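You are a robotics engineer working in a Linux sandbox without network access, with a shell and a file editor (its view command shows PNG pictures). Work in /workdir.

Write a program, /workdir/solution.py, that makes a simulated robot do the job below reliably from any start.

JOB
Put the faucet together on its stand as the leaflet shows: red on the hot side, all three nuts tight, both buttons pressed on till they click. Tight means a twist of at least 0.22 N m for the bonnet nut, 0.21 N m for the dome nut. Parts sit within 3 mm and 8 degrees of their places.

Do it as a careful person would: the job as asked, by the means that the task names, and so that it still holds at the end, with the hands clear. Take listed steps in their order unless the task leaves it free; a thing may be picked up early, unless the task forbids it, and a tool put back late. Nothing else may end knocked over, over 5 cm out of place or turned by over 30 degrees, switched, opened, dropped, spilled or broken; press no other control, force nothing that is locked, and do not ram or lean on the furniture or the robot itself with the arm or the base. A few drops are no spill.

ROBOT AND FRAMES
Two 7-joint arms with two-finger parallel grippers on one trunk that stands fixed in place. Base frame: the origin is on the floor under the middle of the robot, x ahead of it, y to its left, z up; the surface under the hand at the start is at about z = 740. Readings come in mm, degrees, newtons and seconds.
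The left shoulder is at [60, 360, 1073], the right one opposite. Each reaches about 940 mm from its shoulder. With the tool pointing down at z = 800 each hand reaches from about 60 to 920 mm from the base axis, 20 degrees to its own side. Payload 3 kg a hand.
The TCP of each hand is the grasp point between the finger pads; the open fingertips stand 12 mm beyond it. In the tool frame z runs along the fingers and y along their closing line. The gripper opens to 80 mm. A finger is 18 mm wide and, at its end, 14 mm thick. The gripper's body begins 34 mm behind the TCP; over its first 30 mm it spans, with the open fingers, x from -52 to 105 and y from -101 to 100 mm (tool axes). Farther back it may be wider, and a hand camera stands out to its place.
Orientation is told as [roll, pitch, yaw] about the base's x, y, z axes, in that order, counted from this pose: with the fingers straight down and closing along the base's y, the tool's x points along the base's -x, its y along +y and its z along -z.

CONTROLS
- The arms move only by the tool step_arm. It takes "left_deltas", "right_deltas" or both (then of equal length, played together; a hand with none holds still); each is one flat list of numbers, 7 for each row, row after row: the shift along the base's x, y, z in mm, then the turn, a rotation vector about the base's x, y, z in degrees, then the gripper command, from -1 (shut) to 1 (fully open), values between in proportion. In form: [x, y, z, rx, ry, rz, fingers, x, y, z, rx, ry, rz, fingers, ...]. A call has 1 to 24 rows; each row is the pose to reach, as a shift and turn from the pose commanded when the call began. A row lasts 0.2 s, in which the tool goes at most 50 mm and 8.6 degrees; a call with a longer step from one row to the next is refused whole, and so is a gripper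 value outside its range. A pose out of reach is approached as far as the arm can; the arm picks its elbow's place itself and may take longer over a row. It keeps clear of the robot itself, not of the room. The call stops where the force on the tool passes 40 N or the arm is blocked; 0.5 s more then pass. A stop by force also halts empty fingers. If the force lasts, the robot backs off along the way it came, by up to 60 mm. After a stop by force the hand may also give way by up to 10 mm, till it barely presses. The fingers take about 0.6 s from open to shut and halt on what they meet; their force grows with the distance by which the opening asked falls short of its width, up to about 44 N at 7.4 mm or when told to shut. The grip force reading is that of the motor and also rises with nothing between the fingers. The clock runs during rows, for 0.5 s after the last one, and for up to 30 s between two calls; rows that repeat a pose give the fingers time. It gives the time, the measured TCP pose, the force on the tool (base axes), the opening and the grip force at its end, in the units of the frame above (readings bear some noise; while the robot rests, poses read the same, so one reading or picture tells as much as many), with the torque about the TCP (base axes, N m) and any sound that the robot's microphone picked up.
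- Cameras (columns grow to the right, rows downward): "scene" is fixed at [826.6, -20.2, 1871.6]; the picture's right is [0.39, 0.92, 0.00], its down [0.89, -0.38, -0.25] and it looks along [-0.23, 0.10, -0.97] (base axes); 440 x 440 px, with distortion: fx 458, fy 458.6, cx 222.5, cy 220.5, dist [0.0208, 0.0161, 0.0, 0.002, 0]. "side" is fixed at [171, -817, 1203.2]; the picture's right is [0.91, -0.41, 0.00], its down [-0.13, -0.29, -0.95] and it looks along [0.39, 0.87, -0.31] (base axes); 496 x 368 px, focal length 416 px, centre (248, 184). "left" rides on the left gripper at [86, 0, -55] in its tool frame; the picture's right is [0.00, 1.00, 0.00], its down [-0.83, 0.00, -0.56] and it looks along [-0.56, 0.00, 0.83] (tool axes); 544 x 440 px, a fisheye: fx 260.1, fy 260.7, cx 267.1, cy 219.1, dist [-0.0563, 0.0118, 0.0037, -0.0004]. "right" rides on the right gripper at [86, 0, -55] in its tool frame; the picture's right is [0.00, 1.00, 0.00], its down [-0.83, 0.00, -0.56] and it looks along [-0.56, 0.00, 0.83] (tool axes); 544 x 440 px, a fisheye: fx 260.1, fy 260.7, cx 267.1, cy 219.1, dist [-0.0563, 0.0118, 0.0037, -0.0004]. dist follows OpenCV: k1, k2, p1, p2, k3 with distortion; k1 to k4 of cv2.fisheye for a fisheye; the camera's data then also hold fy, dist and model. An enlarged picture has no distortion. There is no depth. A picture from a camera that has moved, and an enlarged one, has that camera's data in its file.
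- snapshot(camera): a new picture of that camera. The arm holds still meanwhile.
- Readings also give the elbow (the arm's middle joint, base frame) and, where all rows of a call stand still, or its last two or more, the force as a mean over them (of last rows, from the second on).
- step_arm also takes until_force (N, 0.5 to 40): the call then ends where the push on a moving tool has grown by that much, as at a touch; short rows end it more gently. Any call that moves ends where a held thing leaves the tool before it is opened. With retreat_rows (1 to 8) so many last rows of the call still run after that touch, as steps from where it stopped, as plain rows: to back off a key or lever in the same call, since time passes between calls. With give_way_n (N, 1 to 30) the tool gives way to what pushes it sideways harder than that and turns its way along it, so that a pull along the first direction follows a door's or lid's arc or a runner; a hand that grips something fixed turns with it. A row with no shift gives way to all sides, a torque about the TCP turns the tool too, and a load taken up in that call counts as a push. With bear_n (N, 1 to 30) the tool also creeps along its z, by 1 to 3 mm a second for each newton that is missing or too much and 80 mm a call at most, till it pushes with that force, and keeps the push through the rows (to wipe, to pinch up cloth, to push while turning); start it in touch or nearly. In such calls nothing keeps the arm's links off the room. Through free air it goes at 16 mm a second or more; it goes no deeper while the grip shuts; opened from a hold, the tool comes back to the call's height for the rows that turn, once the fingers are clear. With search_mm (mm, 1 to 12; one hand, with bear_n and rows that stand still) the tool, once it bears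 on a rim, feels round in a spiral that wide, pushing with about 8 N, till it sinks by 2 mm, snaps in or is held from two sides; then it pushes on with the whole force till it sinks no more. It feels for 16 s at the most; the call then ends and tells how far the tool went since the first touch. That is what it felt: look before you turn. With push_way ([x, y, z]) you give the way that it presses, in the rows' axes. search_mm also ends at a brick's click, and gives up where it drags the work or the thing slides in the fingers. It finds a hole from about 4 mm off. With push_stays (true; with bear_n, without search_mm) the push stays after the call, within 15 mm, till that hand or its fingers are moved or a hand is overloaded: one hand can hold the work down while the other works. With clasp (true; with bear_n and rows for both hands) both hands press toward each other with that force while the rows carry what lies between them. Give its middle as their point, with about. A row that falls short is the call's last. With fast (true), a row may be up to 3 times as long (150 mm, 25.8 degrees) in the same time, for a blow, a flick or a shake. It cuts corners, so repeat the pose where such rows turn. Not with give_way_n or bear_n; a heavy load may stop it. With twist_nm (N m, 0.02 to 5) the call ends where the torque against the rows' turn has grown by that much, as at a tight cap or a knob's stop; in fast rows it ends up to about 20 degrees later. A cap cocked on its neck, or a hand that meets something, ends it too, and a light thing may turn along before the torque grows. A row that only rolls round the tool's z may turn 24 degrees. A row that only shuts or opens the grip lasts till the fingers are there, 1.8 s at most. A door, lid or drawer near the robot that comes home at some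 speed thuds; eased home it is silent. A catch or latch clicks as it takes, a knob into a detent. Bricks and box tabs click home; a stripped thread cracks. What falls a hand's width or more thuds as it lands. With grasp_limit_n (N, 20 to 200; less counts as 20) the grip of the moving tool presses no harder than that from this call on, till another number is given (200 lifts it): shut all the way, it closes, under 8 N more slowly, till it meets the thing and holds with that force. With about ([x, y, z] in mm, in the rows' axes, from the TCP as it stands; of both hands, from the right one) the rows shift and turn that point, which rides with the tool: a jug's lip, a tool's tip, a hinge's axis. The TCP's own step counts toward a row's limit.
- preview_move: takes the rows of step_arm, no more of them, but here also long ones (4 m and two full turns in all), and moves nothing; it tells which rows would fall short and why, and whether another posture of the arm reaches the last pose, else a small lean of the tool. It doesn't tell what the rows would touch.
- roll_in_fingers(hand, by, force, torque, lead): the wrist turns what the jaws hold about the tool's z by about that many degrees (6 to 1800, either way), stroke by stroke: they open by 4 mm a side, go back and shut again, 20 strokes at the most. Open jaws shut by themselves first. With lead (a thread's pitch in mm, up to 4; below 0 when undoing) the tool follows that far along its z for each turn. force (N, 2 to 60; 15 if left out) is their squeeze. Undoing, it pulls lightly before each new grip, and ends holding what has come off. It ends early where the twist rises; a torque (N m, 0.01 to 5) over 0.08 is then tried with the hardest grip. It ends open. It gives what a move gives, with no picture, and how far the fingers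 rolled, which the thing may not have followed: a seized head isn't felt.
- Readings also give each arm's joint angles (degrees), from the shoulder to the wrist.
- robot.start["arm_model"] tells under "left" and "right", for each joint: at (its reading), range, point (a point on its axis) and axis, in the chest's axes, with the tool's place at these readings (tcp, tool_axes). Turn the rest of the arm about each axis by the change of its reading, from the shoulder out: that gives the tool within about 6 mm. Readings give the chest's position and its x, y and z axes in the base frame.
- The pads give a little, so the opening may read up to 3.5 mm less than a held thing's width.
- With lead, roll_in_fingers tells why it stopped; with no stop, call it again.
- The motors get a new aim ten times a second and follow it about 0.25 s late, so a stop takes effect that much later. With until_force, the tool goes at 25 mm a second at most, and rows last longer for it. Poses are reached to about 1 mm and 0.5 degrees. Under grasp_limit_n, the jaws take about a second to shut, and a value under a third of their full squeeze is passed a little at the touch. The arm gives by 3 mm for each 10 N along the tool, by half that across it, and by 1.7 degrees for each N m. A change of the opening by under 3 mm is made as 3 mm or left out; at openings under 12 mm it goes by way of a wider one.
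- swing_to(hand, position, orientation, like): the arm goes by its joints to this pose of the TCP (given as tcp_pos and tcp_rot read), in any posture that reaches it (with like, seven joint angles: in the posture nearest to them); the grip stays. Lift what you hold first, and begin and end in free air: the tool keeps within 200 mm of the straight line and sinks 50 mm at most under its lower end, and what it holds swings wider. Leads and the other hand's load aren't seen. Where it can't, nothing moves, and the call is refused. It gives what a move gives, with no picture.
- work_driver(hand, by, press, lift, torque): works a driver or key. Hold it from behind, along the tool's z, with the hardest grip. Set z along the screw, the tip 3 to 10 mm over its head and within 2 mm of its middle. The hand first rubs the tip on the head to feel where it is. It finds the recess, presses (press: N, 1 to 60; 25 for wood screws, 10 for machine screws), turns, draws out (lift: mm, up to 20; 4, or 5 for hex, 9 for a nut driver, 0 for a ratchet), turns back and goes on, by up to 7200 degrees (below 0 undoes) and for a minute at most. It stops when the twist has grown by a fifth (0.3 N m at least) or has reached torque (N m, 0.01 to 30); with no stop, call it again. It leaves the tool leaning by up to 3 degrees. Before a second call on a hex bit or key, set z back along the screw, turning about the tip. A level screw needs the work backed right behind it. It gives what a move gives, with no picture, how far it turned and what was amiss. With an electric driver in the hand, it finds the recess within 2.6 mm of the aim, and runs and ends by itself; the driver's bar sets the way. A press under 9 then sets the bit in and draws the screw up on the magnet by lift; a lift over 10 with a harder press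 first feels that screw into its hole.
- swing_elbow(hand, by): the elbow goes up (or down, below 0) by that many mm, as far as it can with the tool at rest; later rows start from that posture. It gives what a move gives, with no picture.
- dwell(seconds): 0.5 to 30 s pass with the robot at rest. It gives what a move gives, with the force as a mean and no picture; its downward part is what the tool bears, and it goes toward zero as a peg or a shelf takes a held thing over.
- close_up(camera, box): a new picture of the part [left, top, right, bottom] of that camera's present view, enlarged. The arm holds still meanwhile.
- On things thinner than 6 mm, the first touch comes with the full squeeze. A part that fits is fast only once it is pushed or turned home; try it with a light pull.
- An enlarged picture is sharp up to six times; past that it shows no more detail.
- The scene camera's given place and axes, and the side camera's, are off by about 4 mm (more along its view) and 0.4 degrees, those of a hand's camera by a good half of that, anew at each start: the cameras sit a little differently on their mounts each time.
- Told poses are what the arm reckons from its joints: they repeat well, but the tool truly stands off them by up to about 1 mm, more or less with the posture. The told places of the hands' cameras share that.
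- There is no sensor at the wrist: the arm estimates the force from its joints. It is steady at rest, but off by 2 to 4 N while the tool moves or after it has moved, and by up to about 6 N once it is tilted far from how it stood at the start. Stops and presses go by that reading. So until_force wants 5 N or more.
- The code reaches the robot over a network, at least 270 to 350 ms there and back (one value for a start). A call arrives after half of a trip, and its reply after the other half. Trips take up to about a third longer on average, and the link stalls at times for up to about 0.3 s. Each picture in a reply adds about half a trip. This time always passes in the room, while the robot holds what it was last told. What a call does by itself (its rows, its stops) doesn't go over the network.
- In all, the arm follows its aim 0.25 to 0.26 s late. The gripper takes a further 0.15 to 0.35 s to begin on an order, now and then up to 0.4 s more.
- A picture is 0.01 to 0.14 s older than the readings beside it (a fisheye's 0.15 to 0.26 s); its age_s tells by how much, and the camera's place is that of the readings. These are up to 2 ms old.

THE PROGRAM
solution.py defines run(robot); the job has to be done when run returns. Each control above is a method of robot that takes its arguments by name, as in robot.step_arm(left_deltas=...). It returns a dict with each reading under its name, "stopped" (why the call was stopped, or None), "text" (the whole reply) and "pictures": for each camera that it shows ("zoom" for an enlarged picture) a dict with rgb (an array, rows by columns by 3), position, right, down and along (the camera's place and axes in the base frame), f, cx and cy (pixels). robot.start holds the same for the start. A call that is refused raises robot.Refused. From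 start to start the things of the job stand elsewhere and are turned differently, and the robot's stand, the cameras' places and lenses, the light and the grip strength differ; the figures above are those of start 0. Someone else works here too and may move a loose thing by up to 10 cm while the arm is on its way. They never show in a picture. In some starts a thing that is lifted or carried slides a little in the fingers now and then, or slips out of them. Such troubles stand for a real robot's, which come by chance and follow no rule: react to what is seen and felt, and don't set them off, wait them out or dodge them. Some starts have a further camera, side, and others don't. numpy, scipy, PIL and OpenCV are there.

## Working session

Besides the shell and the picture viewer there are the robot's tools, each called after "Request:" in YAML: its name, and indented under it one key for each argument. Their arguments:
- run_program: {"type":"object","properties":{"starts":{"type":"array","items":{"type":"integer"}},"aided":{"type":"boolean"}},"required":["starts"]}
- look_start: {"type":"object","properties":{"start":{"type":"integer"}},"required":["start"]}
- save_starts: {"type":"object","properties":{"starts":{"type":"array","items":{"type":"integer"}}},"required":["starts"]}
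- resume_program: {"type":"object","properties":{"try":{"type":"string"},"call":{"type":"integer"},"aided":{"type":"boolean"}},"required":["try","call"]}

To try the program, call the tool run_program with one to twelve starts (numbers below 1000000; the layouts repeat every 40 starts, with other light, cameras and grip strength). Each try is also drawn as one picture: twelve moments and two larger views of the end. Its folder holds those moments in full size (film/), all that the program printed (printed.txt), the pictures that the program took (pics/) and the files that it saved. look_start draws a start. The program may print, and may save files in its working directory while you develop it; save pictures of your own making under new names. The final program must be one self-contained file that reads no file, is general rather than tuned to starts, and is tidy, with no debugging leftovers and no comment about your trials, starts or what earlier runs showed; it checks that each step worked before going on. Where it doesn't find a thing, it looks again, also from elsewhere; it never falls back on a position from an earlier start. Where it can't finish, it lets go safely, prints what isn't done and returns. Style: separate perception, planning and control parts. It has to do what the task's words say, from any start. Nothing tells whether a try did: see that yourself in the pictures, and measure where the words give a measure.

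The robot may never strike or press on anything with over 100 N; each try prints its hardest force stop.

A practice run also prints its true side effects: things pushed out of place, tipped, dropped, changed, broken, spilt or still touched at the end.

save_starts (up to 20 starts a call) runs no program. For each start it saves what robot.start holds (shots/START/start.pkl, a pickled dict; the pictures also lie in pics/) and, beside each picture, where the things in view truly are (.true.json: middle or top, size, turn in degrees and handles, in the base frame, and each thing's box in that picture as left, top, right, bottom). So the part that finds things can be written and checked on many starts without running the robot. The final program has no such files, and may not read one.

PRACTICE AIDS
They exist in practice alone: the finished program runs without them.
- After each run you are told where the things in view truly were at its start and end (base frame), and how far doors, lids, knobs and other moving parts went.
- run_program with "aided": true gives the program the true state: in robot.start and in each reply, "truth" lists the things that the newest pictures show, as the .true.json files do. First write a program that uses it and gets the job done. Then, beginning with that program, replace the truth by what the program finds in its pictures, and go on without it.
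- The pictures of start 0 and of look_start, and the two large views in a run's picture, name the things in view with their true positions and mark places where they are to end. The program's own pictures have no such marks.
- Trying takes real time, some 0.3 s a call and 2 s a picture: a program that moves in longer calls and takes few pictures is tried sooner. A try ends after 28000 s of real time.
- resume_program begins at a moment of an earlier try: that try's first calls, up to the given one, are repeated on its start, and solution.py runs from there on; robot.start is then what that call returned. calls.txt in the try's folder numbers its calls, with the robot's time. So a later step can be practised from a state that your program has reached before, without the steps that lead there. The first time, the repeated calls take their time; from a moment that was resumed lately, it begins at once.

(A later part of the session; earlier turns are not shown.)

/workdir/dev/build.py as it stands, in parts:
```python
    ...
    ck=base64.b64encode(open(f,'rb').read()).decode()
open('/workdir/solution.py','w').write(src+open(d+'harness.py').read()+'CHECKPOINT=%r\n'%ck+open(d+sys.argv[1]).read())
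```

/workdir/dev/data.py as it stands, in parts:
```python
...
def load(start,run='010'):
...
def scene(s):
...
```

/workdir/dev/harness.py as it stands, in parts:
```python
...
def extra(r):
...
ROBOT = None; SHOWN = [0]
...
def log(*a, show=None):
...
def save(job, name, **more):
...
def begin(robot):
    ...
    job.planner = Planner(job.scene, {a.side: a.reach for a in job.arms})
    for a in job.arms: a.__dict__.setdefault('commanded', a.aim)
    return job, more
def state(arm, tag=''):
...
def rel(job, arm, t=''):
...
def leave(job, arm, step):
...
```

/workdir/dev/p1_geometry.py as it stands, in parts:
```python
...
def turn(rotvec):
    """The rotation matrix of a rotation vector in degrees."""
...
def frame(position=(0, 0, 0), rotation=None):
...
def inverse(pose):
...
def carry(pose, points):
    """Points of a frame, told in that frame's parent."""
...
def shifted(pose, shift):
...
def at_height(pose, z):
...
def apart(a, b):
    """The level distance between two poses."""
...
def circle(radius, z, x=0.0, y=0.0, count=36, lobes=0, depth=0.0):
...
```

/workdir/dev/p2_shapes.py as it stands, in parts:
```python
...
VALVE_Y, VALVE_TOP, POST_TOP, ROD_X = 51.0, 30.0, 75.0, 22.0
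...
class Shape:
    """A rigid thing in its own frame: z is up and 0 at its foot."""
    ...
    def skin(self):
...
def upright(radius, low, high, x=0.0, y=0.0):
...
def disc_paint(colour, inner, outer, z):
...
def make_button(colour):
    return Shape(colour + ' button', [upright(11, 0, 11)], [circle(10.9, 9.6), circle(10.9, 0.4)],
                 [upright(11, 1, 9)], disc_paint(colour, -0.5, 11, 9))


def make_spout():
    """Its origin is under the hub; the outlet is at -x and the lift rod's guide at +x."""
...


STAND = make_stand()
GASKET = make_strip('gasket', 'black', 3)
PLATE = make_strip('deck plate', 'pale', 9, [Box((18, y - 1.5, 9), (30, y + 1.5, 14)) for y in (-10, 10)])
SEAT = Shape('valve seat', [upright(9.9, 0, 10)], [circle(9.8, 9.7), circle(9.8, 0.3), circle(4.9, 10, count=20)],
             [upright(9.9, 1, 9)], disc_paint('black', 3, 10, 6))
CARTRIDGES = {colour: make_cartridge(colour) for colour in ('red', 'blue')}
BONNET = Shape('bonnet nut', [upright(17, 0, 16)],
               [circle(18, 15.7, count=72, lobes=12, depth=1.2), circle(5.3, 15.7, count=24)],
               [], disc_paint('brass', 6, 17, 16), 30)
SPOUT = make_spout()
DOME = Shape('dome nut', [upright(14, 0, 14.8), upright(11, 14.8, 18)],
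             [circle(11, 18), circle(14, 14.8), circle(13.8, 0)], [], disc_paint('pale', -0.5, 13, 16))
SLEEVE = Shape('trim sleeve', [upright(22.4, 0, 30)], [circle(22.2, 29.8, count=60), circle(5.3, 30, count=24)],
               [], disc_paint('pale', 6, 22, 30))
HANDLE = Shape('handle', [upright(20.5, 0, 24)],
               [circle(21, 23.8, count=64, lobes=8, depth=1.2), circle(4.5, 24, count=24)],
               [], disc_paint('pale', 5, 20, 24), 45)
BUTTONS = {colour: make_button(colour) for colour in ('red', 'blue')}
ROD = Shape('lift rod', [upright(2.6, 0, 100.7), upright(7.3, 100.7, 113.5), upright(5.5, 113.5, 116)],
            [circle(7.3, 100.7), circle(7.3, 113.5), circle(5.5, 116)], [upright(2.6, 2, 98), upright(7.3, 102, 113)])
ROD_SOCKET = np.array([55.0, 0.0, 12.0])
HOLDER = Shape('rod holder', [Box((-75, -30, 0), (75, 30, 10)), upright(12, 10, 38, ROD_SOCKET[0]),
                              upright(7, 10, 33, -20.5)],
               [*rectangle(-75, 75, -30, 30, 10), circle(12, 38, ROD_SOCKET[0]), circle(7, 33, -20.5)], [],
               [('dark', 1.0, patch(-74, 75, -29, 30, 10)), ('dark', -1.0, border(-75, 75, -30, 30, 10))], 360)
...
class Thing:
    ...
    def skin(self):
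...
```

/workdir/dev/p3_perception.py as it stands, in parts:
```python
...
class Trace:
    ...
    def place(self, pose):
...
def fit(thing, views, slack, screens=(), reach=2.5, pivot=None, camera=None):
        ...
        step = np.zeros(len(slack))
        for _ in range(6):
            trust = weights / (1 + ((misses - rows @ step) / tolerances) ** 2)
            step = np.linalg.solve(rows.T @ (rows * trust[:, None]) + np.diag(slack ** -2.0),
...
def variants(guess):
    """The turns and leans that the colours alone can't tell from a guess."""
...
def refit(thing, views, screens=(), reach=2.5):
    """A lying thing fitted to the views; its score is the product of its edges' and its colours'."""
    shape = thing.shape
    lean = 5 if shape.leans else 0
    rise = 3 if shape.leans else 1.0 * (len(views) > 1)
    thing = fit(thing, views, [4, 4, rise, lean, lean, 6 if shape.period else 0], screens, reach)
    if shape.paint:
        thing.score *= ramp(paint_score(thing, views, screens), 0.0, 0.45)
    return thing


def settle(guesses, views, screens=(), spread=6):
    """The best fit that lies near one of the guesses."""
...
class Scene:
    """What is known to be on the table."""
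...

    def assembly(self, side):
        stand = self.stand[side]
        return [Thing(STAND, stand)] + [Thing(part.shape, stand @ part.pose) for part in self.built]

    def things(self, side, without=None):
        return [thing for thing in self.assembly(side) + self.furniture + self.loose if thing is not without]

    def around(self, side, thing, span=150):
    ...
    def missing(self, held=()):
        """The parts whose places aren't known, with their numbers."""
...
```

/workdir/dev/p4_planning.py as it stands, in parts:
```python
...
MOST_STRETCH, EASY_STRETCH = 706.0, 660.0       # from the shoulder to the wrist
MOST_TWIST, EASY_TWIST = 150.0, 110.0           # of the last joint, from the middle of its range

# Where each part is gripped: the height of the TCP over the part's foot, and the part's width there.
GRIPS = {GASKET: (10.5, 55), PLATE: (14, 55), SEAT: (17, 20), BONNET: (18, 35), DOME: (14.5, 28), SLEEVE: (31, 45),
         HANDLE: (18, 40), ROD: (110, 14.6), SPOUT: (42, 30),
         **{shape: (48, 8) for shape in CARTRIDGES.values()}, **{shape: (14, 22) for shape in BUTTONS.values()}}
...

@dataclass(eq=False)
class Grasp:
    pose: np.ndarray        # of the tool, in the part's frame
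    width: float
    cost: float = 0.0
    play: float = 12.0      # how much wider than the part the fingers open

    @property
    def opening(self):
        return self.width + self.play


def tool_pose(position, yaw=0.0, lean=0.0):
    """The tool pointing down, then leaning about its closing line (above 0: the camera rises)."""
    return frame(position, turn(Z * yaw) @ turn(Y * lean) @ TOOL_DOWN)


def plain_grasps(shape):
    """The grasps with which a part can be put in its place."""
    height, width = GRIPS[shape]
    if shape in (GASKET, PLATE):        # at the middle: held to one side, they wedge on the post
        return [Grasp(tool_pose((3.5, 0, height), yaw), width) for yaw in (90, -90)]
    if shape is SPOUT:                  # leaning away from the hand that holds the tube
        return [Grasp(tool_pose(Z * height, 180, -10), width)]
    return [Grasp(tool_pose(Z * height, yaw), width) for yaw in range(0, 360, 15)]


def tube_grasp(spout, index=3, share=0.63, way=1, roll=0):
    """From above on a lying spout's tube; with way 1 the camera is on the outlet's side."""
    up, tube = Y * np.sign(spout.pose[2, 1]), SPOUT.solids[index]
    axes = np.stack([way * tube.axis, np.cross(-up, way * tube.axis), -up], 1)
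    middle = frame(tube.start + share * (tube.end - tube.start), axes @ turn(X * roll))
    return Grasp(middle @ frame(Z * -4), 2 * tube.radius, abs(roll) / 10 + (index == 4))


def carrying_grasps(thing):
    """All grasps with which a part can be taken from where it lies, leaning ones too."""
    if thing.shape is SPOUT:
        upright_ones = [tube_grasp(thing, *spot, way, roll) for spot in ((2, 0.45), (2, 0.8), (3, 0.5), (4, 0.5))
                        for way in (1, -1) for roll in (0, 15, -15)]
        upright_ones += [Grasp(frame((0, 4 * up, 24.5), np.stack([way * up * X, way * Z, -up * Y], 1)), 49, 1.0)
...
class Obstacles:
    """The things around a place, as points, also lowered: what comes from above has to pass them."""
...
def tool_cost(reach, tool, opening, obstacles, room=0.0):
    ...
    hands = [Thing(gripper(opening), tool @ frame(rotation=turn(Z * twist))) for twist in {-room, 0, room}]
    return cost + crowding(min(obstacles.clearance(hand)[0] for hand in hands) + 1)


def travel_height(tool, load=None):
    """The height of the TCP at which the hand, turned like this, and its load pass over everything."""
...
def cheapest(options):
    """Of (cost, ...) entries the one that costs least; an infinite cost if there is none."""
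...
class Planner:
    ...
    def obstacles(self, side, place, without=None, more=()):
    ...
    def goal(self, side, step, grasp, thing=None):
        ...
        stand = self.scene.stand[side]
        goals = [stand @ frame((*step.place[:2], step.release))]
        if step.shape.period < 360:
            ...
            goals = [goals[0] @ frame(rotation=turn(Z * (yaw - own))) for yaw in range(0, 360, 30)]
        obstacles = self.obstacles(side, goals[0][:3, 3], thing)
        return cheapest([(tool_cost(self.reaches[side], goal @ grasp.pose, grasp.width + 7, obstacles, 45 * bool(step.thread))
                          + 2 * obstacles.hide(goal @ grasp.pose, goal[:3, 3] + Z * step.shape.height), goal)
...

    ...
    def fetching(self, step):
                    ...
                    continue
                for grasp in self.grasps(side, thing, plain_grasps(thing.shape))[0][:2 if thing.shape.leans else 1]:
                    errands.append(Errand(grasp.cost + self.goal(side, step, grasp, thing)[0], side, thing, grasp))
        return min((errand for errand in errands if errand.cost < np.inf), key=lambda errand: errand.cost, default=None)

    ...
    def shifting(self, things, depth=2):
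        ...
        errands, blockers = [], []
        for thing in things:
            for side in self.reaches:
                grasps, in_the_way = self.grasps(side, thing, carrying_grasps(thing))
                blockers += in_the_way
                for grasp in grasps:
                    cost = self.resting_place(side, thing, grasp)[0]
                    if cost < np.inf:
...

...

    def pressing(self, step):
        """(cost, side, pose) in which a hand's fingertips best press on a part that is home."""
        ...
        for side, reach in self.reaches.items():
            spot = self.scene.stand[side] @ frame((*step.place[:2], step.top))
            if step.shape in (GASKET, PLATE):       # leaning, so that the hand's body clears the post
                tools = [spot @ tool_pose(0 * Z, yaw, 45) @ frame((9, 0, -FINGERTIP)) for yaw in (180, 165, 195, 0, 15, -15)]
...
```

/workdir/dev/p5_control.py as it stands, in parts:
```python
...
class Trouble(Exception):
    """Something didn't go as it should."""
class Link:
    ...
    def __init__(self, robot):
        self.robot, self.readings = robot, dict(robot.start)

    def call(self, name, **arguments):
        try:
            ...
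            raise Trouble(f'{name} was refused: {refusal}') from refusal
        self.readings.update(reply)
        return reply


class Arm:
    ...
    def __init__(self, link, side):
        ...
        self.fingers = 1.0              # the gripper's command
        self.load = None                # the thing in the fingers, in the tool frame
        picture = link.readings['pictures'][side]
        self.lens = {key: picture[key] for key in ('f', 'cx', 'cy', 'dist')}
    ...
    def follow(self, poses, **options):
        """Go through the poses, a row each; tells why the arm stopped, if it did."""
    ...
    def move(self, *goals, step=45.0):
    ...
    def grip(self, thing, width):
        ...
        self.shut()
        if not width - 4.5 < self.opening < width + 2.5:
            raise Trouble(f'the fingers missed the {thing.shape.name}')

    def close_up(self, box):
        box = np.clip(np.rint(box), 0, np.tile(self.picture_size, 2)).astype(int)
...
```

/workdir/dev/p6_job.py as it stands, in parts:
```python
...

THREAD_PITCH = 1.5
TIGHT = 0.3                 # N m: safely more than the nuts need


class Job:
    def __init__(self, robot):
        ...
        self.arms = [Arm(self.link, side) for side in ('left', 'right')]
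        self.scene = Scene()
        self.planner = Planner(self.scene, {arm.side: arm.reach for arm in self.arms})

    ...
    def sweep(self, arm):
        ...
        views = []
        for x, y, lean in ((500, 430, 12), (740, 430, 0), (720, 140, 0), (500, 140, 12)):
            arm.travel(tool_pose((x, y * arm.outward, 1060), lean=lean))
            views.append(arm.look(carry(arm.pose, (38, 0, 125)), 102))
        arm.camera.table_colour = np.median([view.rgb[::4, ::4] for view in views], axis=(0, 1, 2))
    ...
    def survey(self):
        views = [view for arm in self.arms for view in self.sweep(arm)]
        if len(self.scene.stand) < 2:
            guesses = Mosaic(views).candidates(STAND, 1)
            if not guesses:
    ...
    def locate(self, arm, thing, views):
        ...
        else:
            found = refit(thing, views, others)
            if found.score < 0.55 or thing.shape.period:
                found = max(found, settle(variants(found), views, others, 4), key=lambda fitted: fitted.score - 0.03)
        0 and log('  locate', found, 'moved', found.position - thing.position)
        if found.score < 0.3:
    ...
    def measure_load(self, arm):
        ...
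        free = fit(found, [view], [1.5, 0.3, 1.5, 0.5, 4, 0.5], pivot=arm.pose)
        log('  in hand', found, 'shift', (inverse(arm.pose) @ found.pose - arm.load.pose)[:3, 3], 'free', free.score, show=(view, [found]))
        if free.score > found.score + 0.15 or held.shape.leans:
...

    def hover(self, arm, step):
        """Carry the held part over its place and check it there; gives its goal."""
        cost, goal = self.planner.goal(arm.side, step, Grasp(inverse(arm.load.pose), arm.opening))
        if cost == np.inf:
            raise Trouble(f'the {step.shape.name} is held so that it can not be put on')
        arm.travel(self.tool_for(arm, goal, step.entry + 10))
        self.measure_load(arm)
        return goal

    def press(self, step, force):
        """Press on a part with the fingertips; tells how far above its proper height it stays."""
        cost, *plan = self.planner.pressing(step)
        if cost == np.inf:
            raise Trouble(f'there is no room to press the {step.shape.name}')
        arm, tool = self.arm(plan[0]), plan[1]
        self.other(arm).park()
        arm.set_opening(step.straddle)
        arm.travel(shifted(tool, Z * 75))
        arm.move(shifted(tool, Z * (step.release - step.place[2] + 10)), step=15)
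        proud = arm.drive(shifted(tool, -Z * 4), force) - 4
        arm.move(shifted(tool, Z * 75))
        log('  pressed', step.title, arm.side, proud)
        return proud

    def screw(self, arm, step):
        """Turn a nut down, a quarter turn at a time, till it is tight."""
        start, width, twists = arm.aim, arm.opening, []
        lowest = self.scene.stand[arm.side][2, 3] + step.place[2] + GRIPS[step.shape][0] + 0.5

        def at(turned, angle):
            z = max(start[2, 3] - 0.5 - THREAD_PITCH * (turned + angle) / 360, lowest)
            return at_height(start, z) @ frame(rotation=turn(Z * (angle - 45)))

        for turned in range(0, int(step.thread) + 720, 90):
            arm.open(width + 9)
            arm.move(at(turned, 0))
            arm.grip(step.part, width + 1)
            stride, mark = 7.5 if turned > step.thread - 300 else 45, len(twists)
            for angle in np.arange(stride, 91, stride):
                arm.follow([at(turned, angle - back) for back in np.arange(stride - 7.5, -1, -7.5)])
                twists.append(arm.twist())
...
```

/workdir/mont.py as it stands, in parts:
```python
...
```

View /tmp/m1.png

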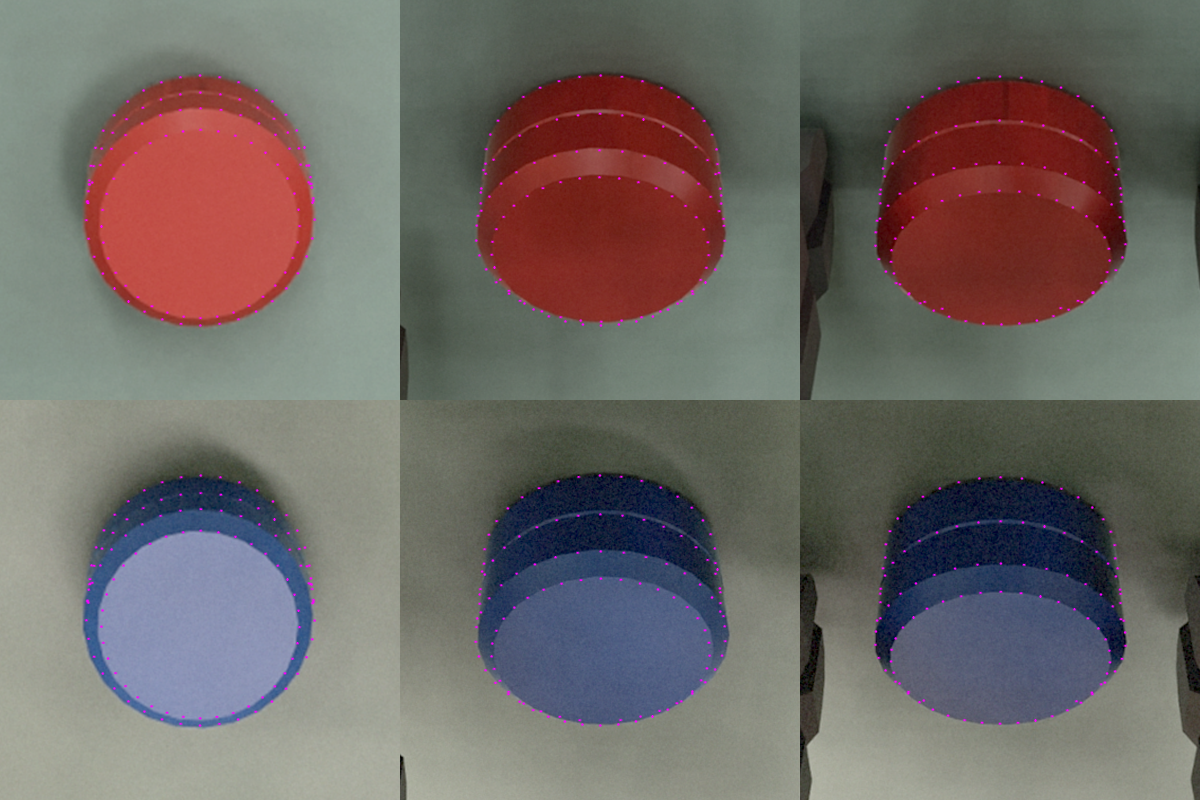

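```bash
cd /workdir/runs; grep -n "GASKET: (" 02[0-5]_start0/solution.py | cut -c1-150; sed -n '/^def run(robot)/,$p' 025_start0/solution.py | tail -22 | cut -c1-220; head -30 025_start0/printed.txt | cut -c1-170; python - <<'E'
import pickle
d=pickle.load(open('/workdir/shots/0/start.pkl','rb')); print(list(d.keys()))
import sys; sys.path.insert(0,'/workdir'); import truth,numpy as np
for i in range(20):
    T=truth.load(i); r=[t for t in T if t['name']=='lift rod']; print(i,[t['centre'] for t in r],end='; ')
E
```

```text
020_start0/solution.py:785:GRIPS = {GASKET: (10.5, 55), PLATE: (14, 55), SEAT: (17, 20), BONNET: (18, 35), DOME: (14.5, 28), SLEEVE: (24, 45),
021_start0/solution.py:785:GRIPS = {GASKET: (10.5, 55), PLATE: (14, 55), SEAT: (17, 20), BONNET: (18, 35), DOME: (14.5, 28), SLEEVE: (24, 45),
022_start0/solution.py:785:GRIPS = {GASKET: (10.5, 55), PLATE: (14, 55), SEAT: (17, 20), BONNET: (18, 35), DOME: (14.5, 28), SLEEVE: (24, 45),
023_start0/solution.py:785:GRIPS = {GASKET: (10.5, 55), PLATE: (14, 55), SEAT: (17, 20), BONNET: (18, 35), DOME: (14.5, 28), SLEEVE: (24, 45),
024_start0/solution.py:785:GRIPS = {GASKET: (10.5, 55), PLATE: (14, 55), SEAT: (17, 20), BONNET: (18, 35), DOME: (14.5, 28), SLEEVE: (24, 45),
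025_start0/solution.py:785:GRIPS = {GASKET: (10.5, 55), PLATE: (14, 55), SEAT: (17, 20), BONNET: (18, 35), DOME: (14.5, 28), SLEEVE: (24, 45),
    r = ROBOT.close_up(camera='side', box=[int(x) for x in (*(u - h), *(u + h))]); Image.fromarray(r['pictures']['zoom']['rgb']).save('s%03d.jpg' % ROBOT.n, quality=88)
    print('[%d] side' % ROBOT.n, [(t['name'], t['centre'], t['yaw'], t['tilt'], t['foot_top_z']) for t in r.get('truth', []) if (name is None or name in t['name']) and np.hypot(t['centre'][0] - c[0], t['centre'][1] - c[1
SIDE = dict(position=np.array([171, -817, 1203.2]), right=np.array([0.91, -0.41, 0.00]), down=np.array([-0.13, -0.29, -0.95]), along=np.array([0.39, 0.87, -0.31]), f=416, cx=248, cy=184)
def rel(job, arm, t=''):
    r = inverse(job.scene.stand[arm.side]) @ (arm.held.pose if arm.load else arm.pose)
    state(arm, '%s h %s y%.1f' % (t, r[:3, 3], heading(r[:, 0])))
def go(job, arm, d, r=(0, 0, 0), **kw):
    arm.link.call('step_arm', **{arm.side + '_deltas': [float(v) for k in (.33, .66, 1, 1, 1) for v in (*(k * np.array(d)), *(k * np.array(r)), arm.fingers)]}, **kw); rel(job, arm, str(d))
    arm.aim = frame(arm.aim[:3, 3] + d, turn(np.array(r, float)) @ arm.aim[:3, :3])
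    if ROBOT.last['stopped']: arm.aim = arm.pose
CHECKPOINT='gASVqhsAAAAAAABLOX2UKIwEbGlua5SMBGxpbmuUUYwEYXJtc5RdlCiMCWNsYXNzIEFybZRRKYGUfZQoaAJoAlGMBHNpZGWUjARsZWZ0lIwHb3V0d2FyZJRLAYwFcmVhY2iUjAtjbGFzcyBSZWFjaJRRKYGUfZQojAhzaG91bGRlcpSMFm51bXB5Ll9jb3JlLm11bHRpYXJyYXmU
def run(robot):
    job,m=begin(robot); arm,goal=m['arm'],m['goal']
    log('sank',job.sink(arm,goal,26.5,32)); arm.open(63); arm.move(shifted(arm.aim,Z*70)); side(job,'gasket')
    log('tamp',job.tamp(3,32)); side(job,'gasket'); job.scene.built.append(Thing(GASKET,frame()))
    step=Step('plate',PLATE,(0,0,33.5),75,'')
    arm,thing,grasp,goal=job.plan(step); job.pick(arm,thing,grasp); job.hover(arm,step,goal); job.align(arm,goal,65)
    log('sank',job.sink(arm,goal,26.5,12)); arm.open(63); arm.move(shifted(arm.aim,Z*70)); side(job,'plate')
    job.scene.built.append(Thing(PLATE,frame(Z*3))); save(job,'plate')
    step=Step('seat',SEAT,(0,51,26),30,'')
    arm,thing,grasp,goal=job.plan(step); job.pick(arm,thing,grasp); job.hover(arm,step,goal); job.align(arm,goal,32); save(job,'seat',arm=arm,goal=goal); side(job,'seat')
    log('sank',job.sink(arm,goal,24,25)); arm.open(28); side(job,'seat')
[58]     drive [ 0.25 -0.27 34.22] [-1.1  1.3  9.9] False
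[59]     drive [ 0.85 -0.77 27.22] [-4.   0.7 16.9] False
[60]     drive [ 0.75 -0.37 16.72] [-1.   1.6 14.1] False
[61]     drive [ 0.45 -0.07  7.22] [ 0.7  0.6 15. ] False
[62]     drive [ 0.45 -0.17  2.42] [-4.   2.7 21.9] False
[63]     drive [ 0.55 -0.27  2.42] [-1.9  3.1 26.5] False
[64]     drive [ 0.65 -0.27  2.42] [-0.5  0.2  2.2] True
[64] sank 28.92
[67] side [('deck gasket', [629.0, 50.0, 821.0], -90.0, 0, [819.0, 822.0])]
[67] tamp [np.float64(1.1), np.float64(2.2), np.float64(2.0), np.float64(inf), np.float64(4.5), np.float64(inf), np.float64(1.1), np.float64(2.1), np.float64(2.2), np.flo
[70]     drive [ 0.22  0.28 31.35] [-0.3 -0.9  8.1] False
[71]     drive [-0.08 -0.22 24.75] [-1.8  2.5 16.9] False
[72]     drive [-0.68 -0.22 14.35] [-0.4 -1.  15.6] False
[73]     drive [-0.28 -0.42  4.75] [-2.7  0.6 17.1] False
[74]     drive [ 1.62 -0.82  2.25] [-0.1 -2.3 19.2] False
[75]     drive [ 0.92 -0.52  2.05] [ 0.8 -2.3 22.5] False
[76]     drive [ 0.92 -0.72  2.05] [ 0.4 -2.8 26.3] False
[77]     drive [ 1.12 -0.32  1.95] [ 0.2 -2.9 30.4] False
[78]     drive [ 0.12 -0.52  2.05] [ 0.5 -2.5 34.2] False
[79]     drive [0.02 0.08 1.95] [ 0.6 -2.7 38.4] False
[81] tamp -0.65
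[82] side [('deck gasket', [629.0, 49.0, 791.0], -90.0, 0, [790.0, 793.0])]
[82] plans [(np.float64(2.6), 'left')]
[86]   locate deck plate@[540.2 389.2 742. ] y136.0 t0.9 s0.85 moved [ 0.14  0.15 -0.55]
[88]   locate deck plate@[540.2 389.3 741.7] y135.9 t0.7 s0.82 moved [ 0.04  0.08 -0.3 ]
[91]   gripped 54.80 43.8 [ 0.35 -0.02  1.45]
[92]   in hand deck plate@[540.2 389.4 741.6] y135.8 t0.5 s0.81 shift [-0.06  0.13  0.11] turn [-0.16 -0.09  0.13]
[96]   in hand deck plate@[624.4  51.3 871.7] y0.4 t0.5 s0.80 shift [ 0.2  -0.26  0.51] turn [ 0.13 -0.3  -0.06]
[98]   aligned 1 [-0.05  0.22] [ 0.06 -0.06  0.18]
[99]     drive [ 0.63 -0.12 27.23] [ 0.3  0.4 -0.6] False
['stopped', 'text', 'clock', 'left_tcp_pos', 'left_tcp_rot', 'left_force', 'left_wrist_torque', 'left_opening', 'left_gripper_force', 'left_joint angles', 'left_elbow', 'right_tcp_pos', 'right_tcp_rot', 'right_force', 'right_wrist_torque', 'right_opening', 'right_gripper_force', 'right_joint angles', 'right_elbow', 'chest position', 'chest axes', 'pictures', 'arm_model']
0 [[815.0, -111.0, 810.0]]; 1 [[798.0, -267.0, 810.0]]; 2 [[803.0, -289.0, 810.0]]; 3 [[827.0, -191.0, 810.0]]; 4 [[688.0, -254.0, 810.0]]; 5 [[811.0, -210.0, 810.0]]; 6 [[761.0, -209.0, 810.0]]; 7 [[782.0, -181.0, 810.0]]; 8 [[810.0, -220.0, 810.0]]; 9 [[702.0, -322.0, 810.0]]; 10 [[825.0, -150.0, 810.0]]; 11 [[819.0, -76.0, 810.0]]; 12 [[864.0, -155.0, 810.0]]; 13 [[724.0, -371.0, 810.0]]; 14 [[700.0, -58.0, 810.0]]; 15 [[786.0, -297.0, 810.0]]; 16 [[881.0, -163.0, 810.0]]; 17 [[721.0, -131.0, 810.0]]; 18 [[800.0, -188.0, 810.0]]; 19 [[741.0, -117.0, 810.0]]; 
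```

```bash
cd /workdir/runs; for r in 027 028 029 030 031; do echo $r; grep -A12 "in hand red cart" ${r}_start0/printed.txt | grep "drive\|sank" | head -8 | cut -c1-110; done
```

```text
027
028
029
030
031
[173]     drive [ 0.34 -0.03 13.81] [ 2.6 -1.   8. ] False
[174] sank 23.81
[177]     drive [1.14 0.07 4.21] [ 0.4 -1.3  2. ] True
[177] sank 14.21
[200]     drive [ 0.33 -0.04 17.32] [1.6 0.5 2.5] True
[200] sank 27.32
```

```bash
cd /workdir/dev; python - <<'E'
p='p2_shapes.py'; s=open(p).read()
old=s[s.index("    return Shape(colour + ' button'"):s.index("def make_spout")]
s=s.replace(old,'''    return Shape(colour + ' button', [upright(10.9, 0, 9.3), upright(9.4, 9.3, 11)],
                 [circle(9.4, 11), circle(10.9, 9.3), circle(10.9, 4.8), circle(10.9, 0)],
                 [upright(10.9, 1, 9)], disc_paint(colour, -0.5, 11, 9))


''')
open(p,'w').write(s)

p='p4_planning.py'; s=open(p).read()
s=s.replace("GASKET: (10.5, 55)","GASKET: (11.5, 55)").replace("for hand in hands) + 1)","for hand in hands) + 1.5)")
old=s[s.index("@dataclass(eq=False)\nclass Step"):s.index("@dataclass(eq=False)\nclass Errand")]
new='''@dataclass(eq=False)
class Step:
    """A step of the leaflet. Heights are over the deck."""
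    title: str
    shape: Shape
    place: tuple            # of the part's foot, in the stand's frame
    entry: float            # from this height down, its foot may touch the stand
    caught: float           # below this height, it has found its way in
    release: float          # the hand takes it down to this height, or as far as it goes
    top: float              # the height of the face that is pressed once it is home
    straddle: float = 0.0   # the opening of the fingers that press it
    force: float = LIGHT_PUSH
    screwed: bool = False
    clicks: bool = False

    @property
    def part(self):
        return Thing(self.shape, frame(self.place))


def both_sides(title, shapes, foot, *numbers, **more):
    return [Step(f'{title} on the {side} side', shape, (0, y, foot), *numbers, **more)
            for side, y, shape in zip(('hot', 'cold'), (VALVE_Y, -VALVE_Y), shapes)]


STEPS = [
    Step('the gasket', GASKET, (0, 0, 0), 75, 72, 28.7, 3, 21, FIRM_PUSH),
    Step('the deck plate', PLATE, (0, 0, 3), 75, 28.8, 27, 13, 21),
    *both_sides('the valve seat', [SEAT] * 2, 4, 30, 28, 25, VALVE_TOP),
    *both_sides('the cartridge', CARTRIDGES.values(), 14, 30, 28.5, 12, 73, force=FIRM_PUSH),
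    *both_sides('the bonnet nut', [BONNET] * 2, 21.5, 73, 29, 24, 37.5, 14, screwed=True),
    Step('the spout', SPOUT, (0, 0, 13.5), 75, 16.5, 11.5, 63, 14),
    Step('the dome nut', DOME, (0, 0, 63), 75, 74, 70, 81, screwed=True),
    *both_sides('the trim sleeve', [SLEEVE] * 2, 13, 73, 17, 11, 43, 14),
    *both_sides('the handle', [HANDLE] * 2, 43, 73, 47, 41, 67, 14),
    *both_sides('the button', BUTTONS.values(), 68, 73, 72, 66.5, 79, force=FIRM_PUSH, clicks=True),
    Step('the lift rod', ROD, (ROD_X, 0, -20), 32, 24, -22, 96),
]


'''
s=s.replace(old,new)
s=s.replace("MOST_TWIST, EASY_TWIST = 150.0, 110.0           # of the last joint, from the middle of its range\n","MOST_TWIST, EASY_TWIST = 150.0, 110.0           # of the last joint, from the middle of its range\nLIGHT_PUSH, FIRM_PUSH = 10.0, 34.0\n")
s=s.replace("goals = [stand @ frame((*step.place[:2], step.release))]","goals = [stand @ frame((*step.place[:2], max(step.release, step.place[2])))]")
s=s.replace("45 * bool(step.thread))","45 * step.screwed)")
s=s.replace("""                for grasp in self.grasps(side, thing, plain_grasps(thing.shape))[0][:2 if thing.shape.leans else 1]:
""","""                grasps = carrying_grasps(thing) if thing.shape is ROD else plain_grasps(thing.shape)
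                for grasp in self.grasps(side, thing, grasps)[0][:1 if thing.shape.period < 360 and thing.shape is not ROD else 6]:
""")
s=s.replace("""        for thing in things:
            for side in self.reaches:
                grasps, in_the_way = self.grasps(side, thing, carrying_grasps(thing))
                blockers += in_the_way
                for grasp in grasps:
""","""        for thing in things:
            for side in self.reaches:
                grasps, in_the_way = self.grasps(side, thing, carrying_grasps(thing))
                blockers += in_the_way
                for grasp in grasps * (thing.shape is not ROD):
""")
s=s.replace("""        shape = thing.shape
        rest = max(""","""        shape = thing.shape
        if shape is ROD:
            socket = next(other.pose for other in self.scene.furniture if other.shape is HOLDER) @ frame(ROD_SOCKET)
            poses = [socket @ frame(rotation=turn(Z * yaw)) for yaw in range(0, 360, 30)]
            return cheapest([(self.reaches[side].cost(pose @ grasp.pose), pose) for pose in poses])
        rest = max(""")
s=s.replace('''    def pressing(self, step):''','''    def screwing(self, step):
        """(cost, side, pose) in which a hand best holds a nut that is home, in the middle of a stroke."""
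        grasp = plain_grasps(step.shape)[0]
        goals = {side: self.goal(side, step, grasp) for side in self.reaches}
        return cheapest([(cost, side, at_height(goal, self.scene.stand[side][2, 3] + step.place[2]) @ grasp.pose)
                         for side, (cost, goal) in goals.items()])

    def pressing(self, step):''')
s=s.replace("""        return [thing for thing in self.assembly""","""        return [thing for thing in self.assembly""")
s=s.replace("""        obstacles = self.obstacles(side, goals[0][:3, 3], thing)
""","""        obstacles = Obstacles(self.scene.things(side, thing, STEPS.index(step)), goals[0][:3, 3])
""")
s=s.replace("""            spot = self.scene.stand[side] @ frame((*step.place[:2], step.top))
""","""            spot = self.scene.stand[side] @ frame((*step.place[:2], step.top))
""")
open(p,'w').write(s)

p='p3_perception.py'; s=open(p).read()
s=s.replace("""    def assembly(self, side):
        stand = self.stand[side]
        return [Thing(STAND, stand)] + [Thing(part.shape, stand @ part.pose) for part in self.built]

    def things(self, side, without=None):
        return [thing for thing in self.assembly(side) + self.furniture + self.loose if thing is not without]
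""","""    def things(self, side, without=None, built=None):
        \"\"\"All things but one, as a hand sees them, with all or so many of the parts on the stand.\"\"\"
        stand = self.stand[side]
        faucet = [Thing(STAND, stand)] + [Thing(part.shape, stand @ part.pose) for part in self.built[:built]]
        return [thing for thing in faucet + self.furniture + self.loose if thing is not without]
""")
open(p,'w').write(s)

p='p5_control.py'; s=open(p).read()
s=s.replace("""        self.robot, self.readings = robot, dict(robot.start)
""","""        self.robot, self.readings = robot, dict(robot.start)
        self.clicks = 0         # how many it has heard
""")
s=s.replace("""        self.readings.update(reply)
""","""        self.readings.update(reply)
        self.clicks += any(line.startswith('heard') and ('snap' in line or 'click' in line)
                           for line in reply['text'].splitlines())
""")
s=s.replace('''    def close_up(self, box):''','''    def rise(self):
        """Go straight up to where the hand is clear of everything."""
        self.relax()
        height = travel_height(self.aim, self.load)
        if self.aim[2, 3] < height:
            self.move(at_height(self.aim, height), step=20)

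    def close_up(self, box):''')
open(p,'w').write(s)

p='p6_job.py'; s=open(p).read()
old=s[s.index("    def hover("):]
new='''    def hover(self, arm, step):
        """Carry the held part over its place and check it there; gives its goal."""
        cost, goal = self.planner.goal(arm.side, step, Grasp(inverse(arm.load.pose), arm.opening))
        if cost == np.inf:
            raise Trouble(f'the {step.shape.name} is held so that it can not be put on')
        tool = self.tool_for(arm, goal, step.entry + 10)
        if apart(arm.aim, tool) < 10:
            arm.move(at_height(arm.aim, tool[2, 3]), tool, step=15)
        else:
            arm.travel(tool)
        self.measure_load(arm)
        return goal

    def put_on(self, arm, step):
        """Lower the held part into its place, feeling round for the way in, and let go of it there."""
        for offset in SEARCH:
            goal = shifted(self.hover(arm, step), offset)
            self.align(arm, goal, step.entry + 1.5)
            depth = max(step.caught - 3, step.release)
            height = self.sink(arm, goal, depth, LIGHT_PUSH)
            if step.caught < height < step.entry - 4:
                height = self.sink(arm, goal, depth, 2 * LIGHT_PUSH)
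            log('  sank to', height, offset)
            if height < step.caught:
                break
        else:
            raise Trouble(f'{step.title} does not go in')
        height = self.sink(arm, goal, step.release, step.force)
        log('  released at', height, 'clicks', self.link.clicks)
        self.scene.built.append(step.part)
        arm.open(arm.opening + 9)
        arm.rise()
        return height

    def press(self, step, height, force):
        """Press with the fingertips on a part whose foot is below a height; tells how far it is from home."""
        cost, *plan = self.planner.pressing(step)
        if cost == np.inf:
            raise Trouble(f'there is no room to press {step.title}')
        arm, tool = self.arm(plan[0]), plan[1]
        self.other(arm).park()
        arm.set_opening(step.straddle)
        arm.travel(shifted(tool, Z * 75))
        arm.move(shifted(tool, Z * (height - step.place[2] + 8)), step=15)
        proud = arm.drive(shifted(tool, -Z * 4), force) - 4
        arm.rise()
        log('  pressed', step.title, arm.side, proud, 'clicks', self.link.clicks, check(self, step))
        return proud

    def screw(self, step, proud):
        """Turn a nut down from so far above its place, a quarter turn at a time, till it is tight."""
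        cost, *plan = self.planner.screwing(step)
        if cost == np.inf:
            raise Trouble(f'there is no room to turn {step.title}')
        arm, home = self.arm(plan[0]), plan[1]
        width, twists, thread = GRIPS[step.shape][1], [], proud * 360 / THREAD_PITCH

        def at(turned, angle):
            left = max(thread - turned - angle, 0) * THREAD_PITCH / 360
            return shifted(home, Z * left) @ frame(rotation=turn(Z * (angle - 45)))

        self.other(arm).park()
        arm.set_opening(width + 9)
        arm.travel(shifted(at(0, 45), Z * 50))
        if arm.feel(-Z * 50, 12, 4):
            raise Trouble(f'the fingers met something beside {step.title}')
        for turned in range(0, int(thread) + 900, 90):
            arm.move(at(turned, 0))
            arm.grip(step.part, width)
            stride, mark = 7.5 if turned > thread - 330 else 45, len(twists)
            for angle in np.arange(stride, 91, stride):
                arm.follow([at(turned, angle - back) for back in np.arange(stride - 7.5, -1, -7.5)])
                twists.append(arm.twist())
                if is_tight(twists):
                    break
            arm.open(width + 9)
            if is_tight(twists):
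                log('  tight', turned + angle, 'of', thread, np.array(twists[-8:]), np.median(twists), np.std(twists[:-4]))
                arm.move(at(turned, 45))
                arm.rise()
                return
        log('  twists', np.array(twists))
        raise Trouble(f'{step.title} does not get tight')

    # ---- the whole job

    def carry_out(self, step):
        """Do a step, or what is left of it, and check it."""
        height = step.entry
        if len(self.scene.built) == STEPS.index(step):
            self.clicks_before = self.link.clicks
            height = self.put_on(self.fetch(step), step)
        proud = self.press(step, height, step.force)
        if step.screwed and -HOME < proud < step.caught - step.place[2] + 1:
            self.screw(step, proud)
            proud = self.press(step, height, step.force)
        if proud > HOME:
            proud = self.press(step, height, FIRM_PUSH)
        if abs(proud) > HOME:
            self.scene.built.pop()
            if proud > 0:
                self.scene.loose.append(Thing(step.shape, shifted(self.scene.stand['right'] @ step.part.pose, Z * proud)))
            raise Trouble(f'{step.title} is not home')
        if step.clicks and self.link.clicks == self.clicks_before:
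            raise Trouble(f'{step.title} has not clicked')

    def free_hands(self):
        """Set down what the hands hold and take them up into free air."""
        for arm in self.arms:
            if arm.load is not None and not arm.holds():
                arm.load = None
            if arm.load is None and arm.opening < 75:
                arm.open(arm.opening + 5)
            arm.rise()
        for arm in self.arms:
            if arm.load is not None:
                self.set_down(arm)

    def attempt(self, action, *arguments):
        """Try an action till it works, freeing the hands and looking for lost parts after each trouble."""
        for tries in range(MOST_TRIES):
            try:
                if tries:
                    self.free_hands()
                    if self.scene.stand and self.scene.missing():
                        self.survey()
                return action(*arguments)
            except Trouble as trouble:
                print(f'Trouble: {trouble}.')
                log('TROUBLE', check(self, None))
        raise Trouble(f'{MOST_TRIES} tries were not enough')

    def assemble(self):
        """Tells which steps are left undone."""
        done = 0
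        try:
            self.attempt(self.survey)
            for step in STEPS:
                self.attempt(self.carry_out, step)
                done += 1
                save(self, 'step%d' % done)
        except Trouble as trouble:
            print(f'Giving up: {trouble}.')
        return STEPS[done:]

    def withdraw(self):
        self.free_hands()
        for arm in self.arms:
            arm.park()


def run(robot):
    job = Job(robot)
    undone = job.assemble()
    try:
        job.attempt(job.withdraw)
    except Trouble:
        print('The hands are not clear.')
    print('Not done: ' + ', '.join(step.title for step in undone) if undone else 'The faucet is put together.')
'''
s=s.replace(old,new)
s=s.replace("""THREAD_PITCH = 1.5
TIGHT = 0.3                 # N m: safely more than the nuts need

""","""MOST_TRIES = 6
HOME = 2.3                  # a part that is no farther than this from its place is home
THREAD_PITCH = 1.5
TIGHT, TWIST_NOISE = 0.22, 0.07
SEARCH = [0 * X] + [turn(Z * angle) @ X * radius for radius in (1.2, 2.4) for angle in (0, 180, 90, 270)]


def is_tight(twists):
    \"\"\"Whether the last readings of a nut's twist lie, beyond doubt, above what it needs.\"\"\"
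    free = min(np.median(twists), 0.1)
    return any(np.mean(twists[-count:]) - free > TIGHT + 3 * TWIST_NOISE / np.sqrt(count)
               for count in (2, 3, 6, 12) if count <= len(twists))

""")
s=s.replace("""        self.scene = Scene()
""","""        self.scene, self.surveys, self.clicks_before = Scene(), 0, 0
""")
s=s.replace("""        for x, y, lean in ((500, 430, 12), (740, 430, 0), (720, 140, 0), (500, 140, 12)):
            arm.travel(tool_pose((x, y * arm.outward, 1060), lean=lean))
""","""        ahead, aside = ((0, 0), (-50, 70), (20, -70))[self.surveys % 3]
        for x, y, lean in ((500, 430, 12), (740, 430, 0), (720, 140, 0), (500, 140, 12)):
            arm.travel(tool_pose((x + ahead, (y + aside) * arm.outward, 1060), lean=lean))
""")
s=s.replace("""        views = [view for arm in self.arms for view in self.sweep(arm)]
""","""        views = [view for arm in self.arms for view in self.sweep(arm)]
        self.surveys += 1
""")
s=s.replace("""            found = refit(thing, views, others)
            if found.score < 0.55 or thing.shape.period:
                found = max(found, settle(variants(found), views, others, 4), key=lambda fitted: fitted.score - 0.03)
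""","""            found = max(refit(thing, views, others), settle(variants(thing), views, others, 4),
                        key=lambda fitted: fitted.score)
""")
s=s.replace("""        for _ in range(6):
            shut_in""","""        if step.shape not in [thing.shape for thing in self.scene.loose]:
            self.survey()
        for _ in range(6):
            shut_in""")
s=s.replace("""'free', free.score, show=(view, [found]))""","""'free', free.score, error(found), show=(view, [found]))""")
open(p,'w').write(s)

p='p5_control.py'; s=open(p).read()
s=s.replace('''        if not width - 4.5 < self.opening < width + 2.5:
            raise Trouble(f'the fingers missed the {thing.shape.name}')
''','''        self.width = width
        if not self.holds():
            raise Trouble(f'the fingers missed the {thing.shape.name}')

    def holds(self):
        return self.fingers == -1 and self.width - 4.5 < self.opening < self.width + 2.5
''')
s=s.replace("""        self.load = None                # the thing in the fingers, in the tool frame
""","""        self.load, self.width = None, 0.0       # the thing in the fingers, in the tool frame, and its width there
""")
open(p,'w').write(s)

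p='harness.py'; s=open(p).read()
s+='''TRUE = {'gasket': 'deck gasket', 'spout': 'faucet spout', 'handle': 'faucet handle', 'red button': 'red index button', 'blue button': 'blue index button'}
def error(th):
    c = [t for t in ROBOT.last.get('truth', []) if t['name'] == TRUE.get(th.shape.name, th.shape.name)]
    if not c: return ''
    lo, hi = th.shape.skin.min(0), th.shape.skin.max(0); m = carry(th.pose, (lo + hi) / 2); t = min(c, key=lambda t: np.linalg.norm(m - t['centre'])); d = m - t['centre']
    return '%s %s tilt %s' % ('ERR' if np.linalg.norm(d) > 3 and th.shape is not SPOUT else 'err', d.round(1), t['tilt'])
def check(job, step):
    if not job.scene.stand: return ''
    if step is None: return extra(ROBOT.last)[:300]
    return error(Thing(step.shape, job.scene.stand['right'] @ step.part.pose))
def resume(job):
    done = len(job.scene.built)
    try:
        for step in STEPS[done:]:
            job.attempt(job.carry_out, step); done += 1; save(job, 'step%d' % done)
    except Trouble as trouble: print('Giving up', trouble)
    job.attempt(job.withdraw); print('done', done)
'''
s=s.replace("    for a in job.arms: a.__dict__.setdefault('commanded', a.aim)\n","    for a in job.arms: a.__dict__.setdefault('commanded', a.aim); a.__dict__.setdefault('width', 0)\n    job.__dict__.setdefault('surveys', 1)\n")
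open(p,'w').write(s)
E
cat > x2.py <<'E'
def run(robot):
    job,m=begin(robot); job.scene.built=[s.part for s in STEPS[:16]]
    step=STEPS[16]; step.place=(22,0,-14); arm,goal=fetch(job,step); side(job,'rod',100); save(job,'rod',arm=arm,goal=goal)
    for h in (24,0,-14,-24,-34):
        got=job.sink(arm,goal,h,10); rel(job,arm,'sank')
        if got>h+2: break
    leave(job,arm,step); side(job,'rod',100)
E
python build.py x2.py 036 buttons
```

```text
/workdir/runs/036_start0/ck_buttons_936.pkl
```

Request:
resume_program:
  try: "036_start0"
  call: 936
  aided: true

```text
start 0: the program ran to its end; ended at 1666 s after 31 calls; force stops 0; side effects: none; picture: runs/037_start0/film.png
truly, at the start (base frame, mm): deck gasket middle [729.0, 328.0, 759.0], turned -94.0 degrees; deck plate middle [539.0, 391.0, 747.0], turned 46.0 degrees; valve seat middle [673.0, 426.0, 745.0], turned 22.0 degrees; red cartridge middle [468.0, 116.0, 770.0], turned -121.0 degrees; trim sleeve middle [666.0, -260.0, 755.0], turned 88.0 degrees; faucet handle middle [392.0, -95.0, 752.0], turned -36.0 degrees; valve seat middle [560.0, 262.0, 745.0], turned 29.0 degrees; blue cartridge middle [645.0, -94.0, 770.0], turned 158.0 degrees; trim sleeve middle [747.0, -335.0, 755.0], turned 8.0 degrees; faucet handle middle [585.0, -205.0, 752.0], turned 114.0 degrees; faucet spout middle [720.0, 98.0, 753.0], turned 54.0 degrees; lift rod middle [815.0, -111.0, 810.0], turned -61.0 degrees; bonnet nut middle [387.0, 250.0, 748.0], turned -113.0 degrees; red index button middle [513.0, 84.0, 745.0], turned 154.0 degrees; bonnet nut middle [830.0, 103.0, 748.0], turned -7.0 degrees; blue index button middle [443.0, 40.0, 745.0], turned 124.0 degrees
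truly, at the end (base frame, mm): deck gasket middle [629.0, 49.0, 791.0], turned -90.0 degrees; deck plate middle [628.0, 50.0, 800.0], turned -90.0 degrees; red cartridge middle [626.0, 101.0, 833.0], turned -122.0 degrees; trim sleeve middle [626.0, 102.0, 818.0], turned 87.0 degrees; faucet handle middle [625.0, 101.0, 845.0], turned -37.0 degrees; blue cartridge middle [625.0, -1.0, 833.0], turned 153.0 degrees; trim sleeve middle [626.0, -1.0, 818.0], turned 54.0 degrees; faucet handle middle [625.0, -1.0, 845.0], turned 150.0 degrees; faucet spout middle [582.0, 50.0, 839.0], turned -91.0 degrees; lift rod middle [648.0, 48.0, 836.0], turned -90.0 degrees; red index button middle [626.0, 101.0, 864.0], turned 79.0 degrees; blue index button middle [625.0, 0.0, 864.0], turned 168.0 degrees; dome nut middle [625.0, 50.0, 862.0], turned -78.0 degrees; spout holder middle [768.0, -137.0, 760.0], turned -61.0 degrees; faucet leaflet middle [998.0, 48.0, 873.0], turned -90.0 degrees; ribbed rest middle [774.0, 325.0, 749.0], turned -94.0 degrees
[936] pick lift rod@[ 815.9 -111.   752. ] y28.6 t0.0 s0.00 right yaw 29 lean 15 cost 4.87
[945]   gripped 13.80 43.6
[946]   in hand lift rod@[ 816.5 -109.8  752.3] y28.6 t1.4 s0.68 shift [-0.01 -0.2  -0.35] free 0.69 err [-0.1  1.   0.3] tilt 2
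[949]   in hand lift rod@[647.1  49.1 831.8] y-0.0 t0.3 s0.76 shift [-0.   -1.26  0.97] free 0.77 err [ 0.7  0.1 -0.2] tilt 1
[950]   aligned 0 [-0.1  -0.08 -0.1 ] [-0.03 -0.16  0.08]
[951] side [('lift rod', [646.0, 50.0, 882.0], -90.0, 1, [824.0, 940.0])]
[951] checkpoint rod
[952]     drive [-0.   -0.18  0.3 ] [0.3 1.2 3. ]
[952] sank h [22.3  -0.24 24.3 ] y0.4 F [0.3 1.2 3. ] T [0.   0.23 0.29] o 13.8 
[955]     drive [-0.5  -0.38 -0.8 ] [-0.4 -0.2  2.6]
[955] sank h [21.22 -0.25 -0.8 ] y0.3 F [-0.4 -0.2  2.6] T [0.   0.05 0.19] o 13.8 
[961]     drive [0.2  0.12 1.4 ] [-0.3 -2.1 12.7]
[962] sank h [ 21.92   0.15 -12.6 ] y0.3 F [0.4 0.5 2.6] T [-0.12 -0.01  0.25] o 13.8 
[963]     drive [ 0.7   0.02 11.4 ] [-0.2  0.9  2.6]
[963] sank h [ 22.42   0.16 -12.6 ] y0.3 F [-0.2  0.9  2.6] T [-0.01 -0.12  0.18] o 13.8 stopped in row 6 (right hand): F
[965] side [('lift rod', [649.0, 49.0, 836.0], -90.0, 2, [778.0, 894.0])]
[967] side [('lift rod', [648.0, 48.0, 836.0], -90.0, 3, [778.0, 894.0])]
```

```bash
cd /workdir/runs/037_start0; python /workdir/mont.py /tmp/m1.png 3 1.1 s951.jpg s965.jpg s967.jpg; grep -o '"[a-z_]*":' /workdir/shots/0/pics/000_scene.true.json | sort | uniq -c; ls /workdir/runs/002_start0/pics /workdir/runs/003_start0/pics | head -30
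```

```text
     16 "box":
     16 "centre":
     16 "foot_top_z":
     16 "name":
     16 "size":
      1 "things":
     16 "tilt":
      1 "time_s":
     16 "yaw":
/workdir/runs/002_start0/pics:
000_left.json
000_left.png
000_right.json
000_right.png
000_scene.json
000_scene.png
000_side.json
000_side.png
001_zoom.json
001_zoom.png
002_zoom.json
002_zoom.png
003_zoom.json
003_zoom.png
004_zoom.json
004_zoom.png
005_zoom.json
005_zoom.png
006_zoom.json
006_zoom.png

/workdir/runs/003_start0/pics:
000_left.json
000_left.png
000_right.json
000_right.png
000_scene.json
000_scene.png
000_side.json
```

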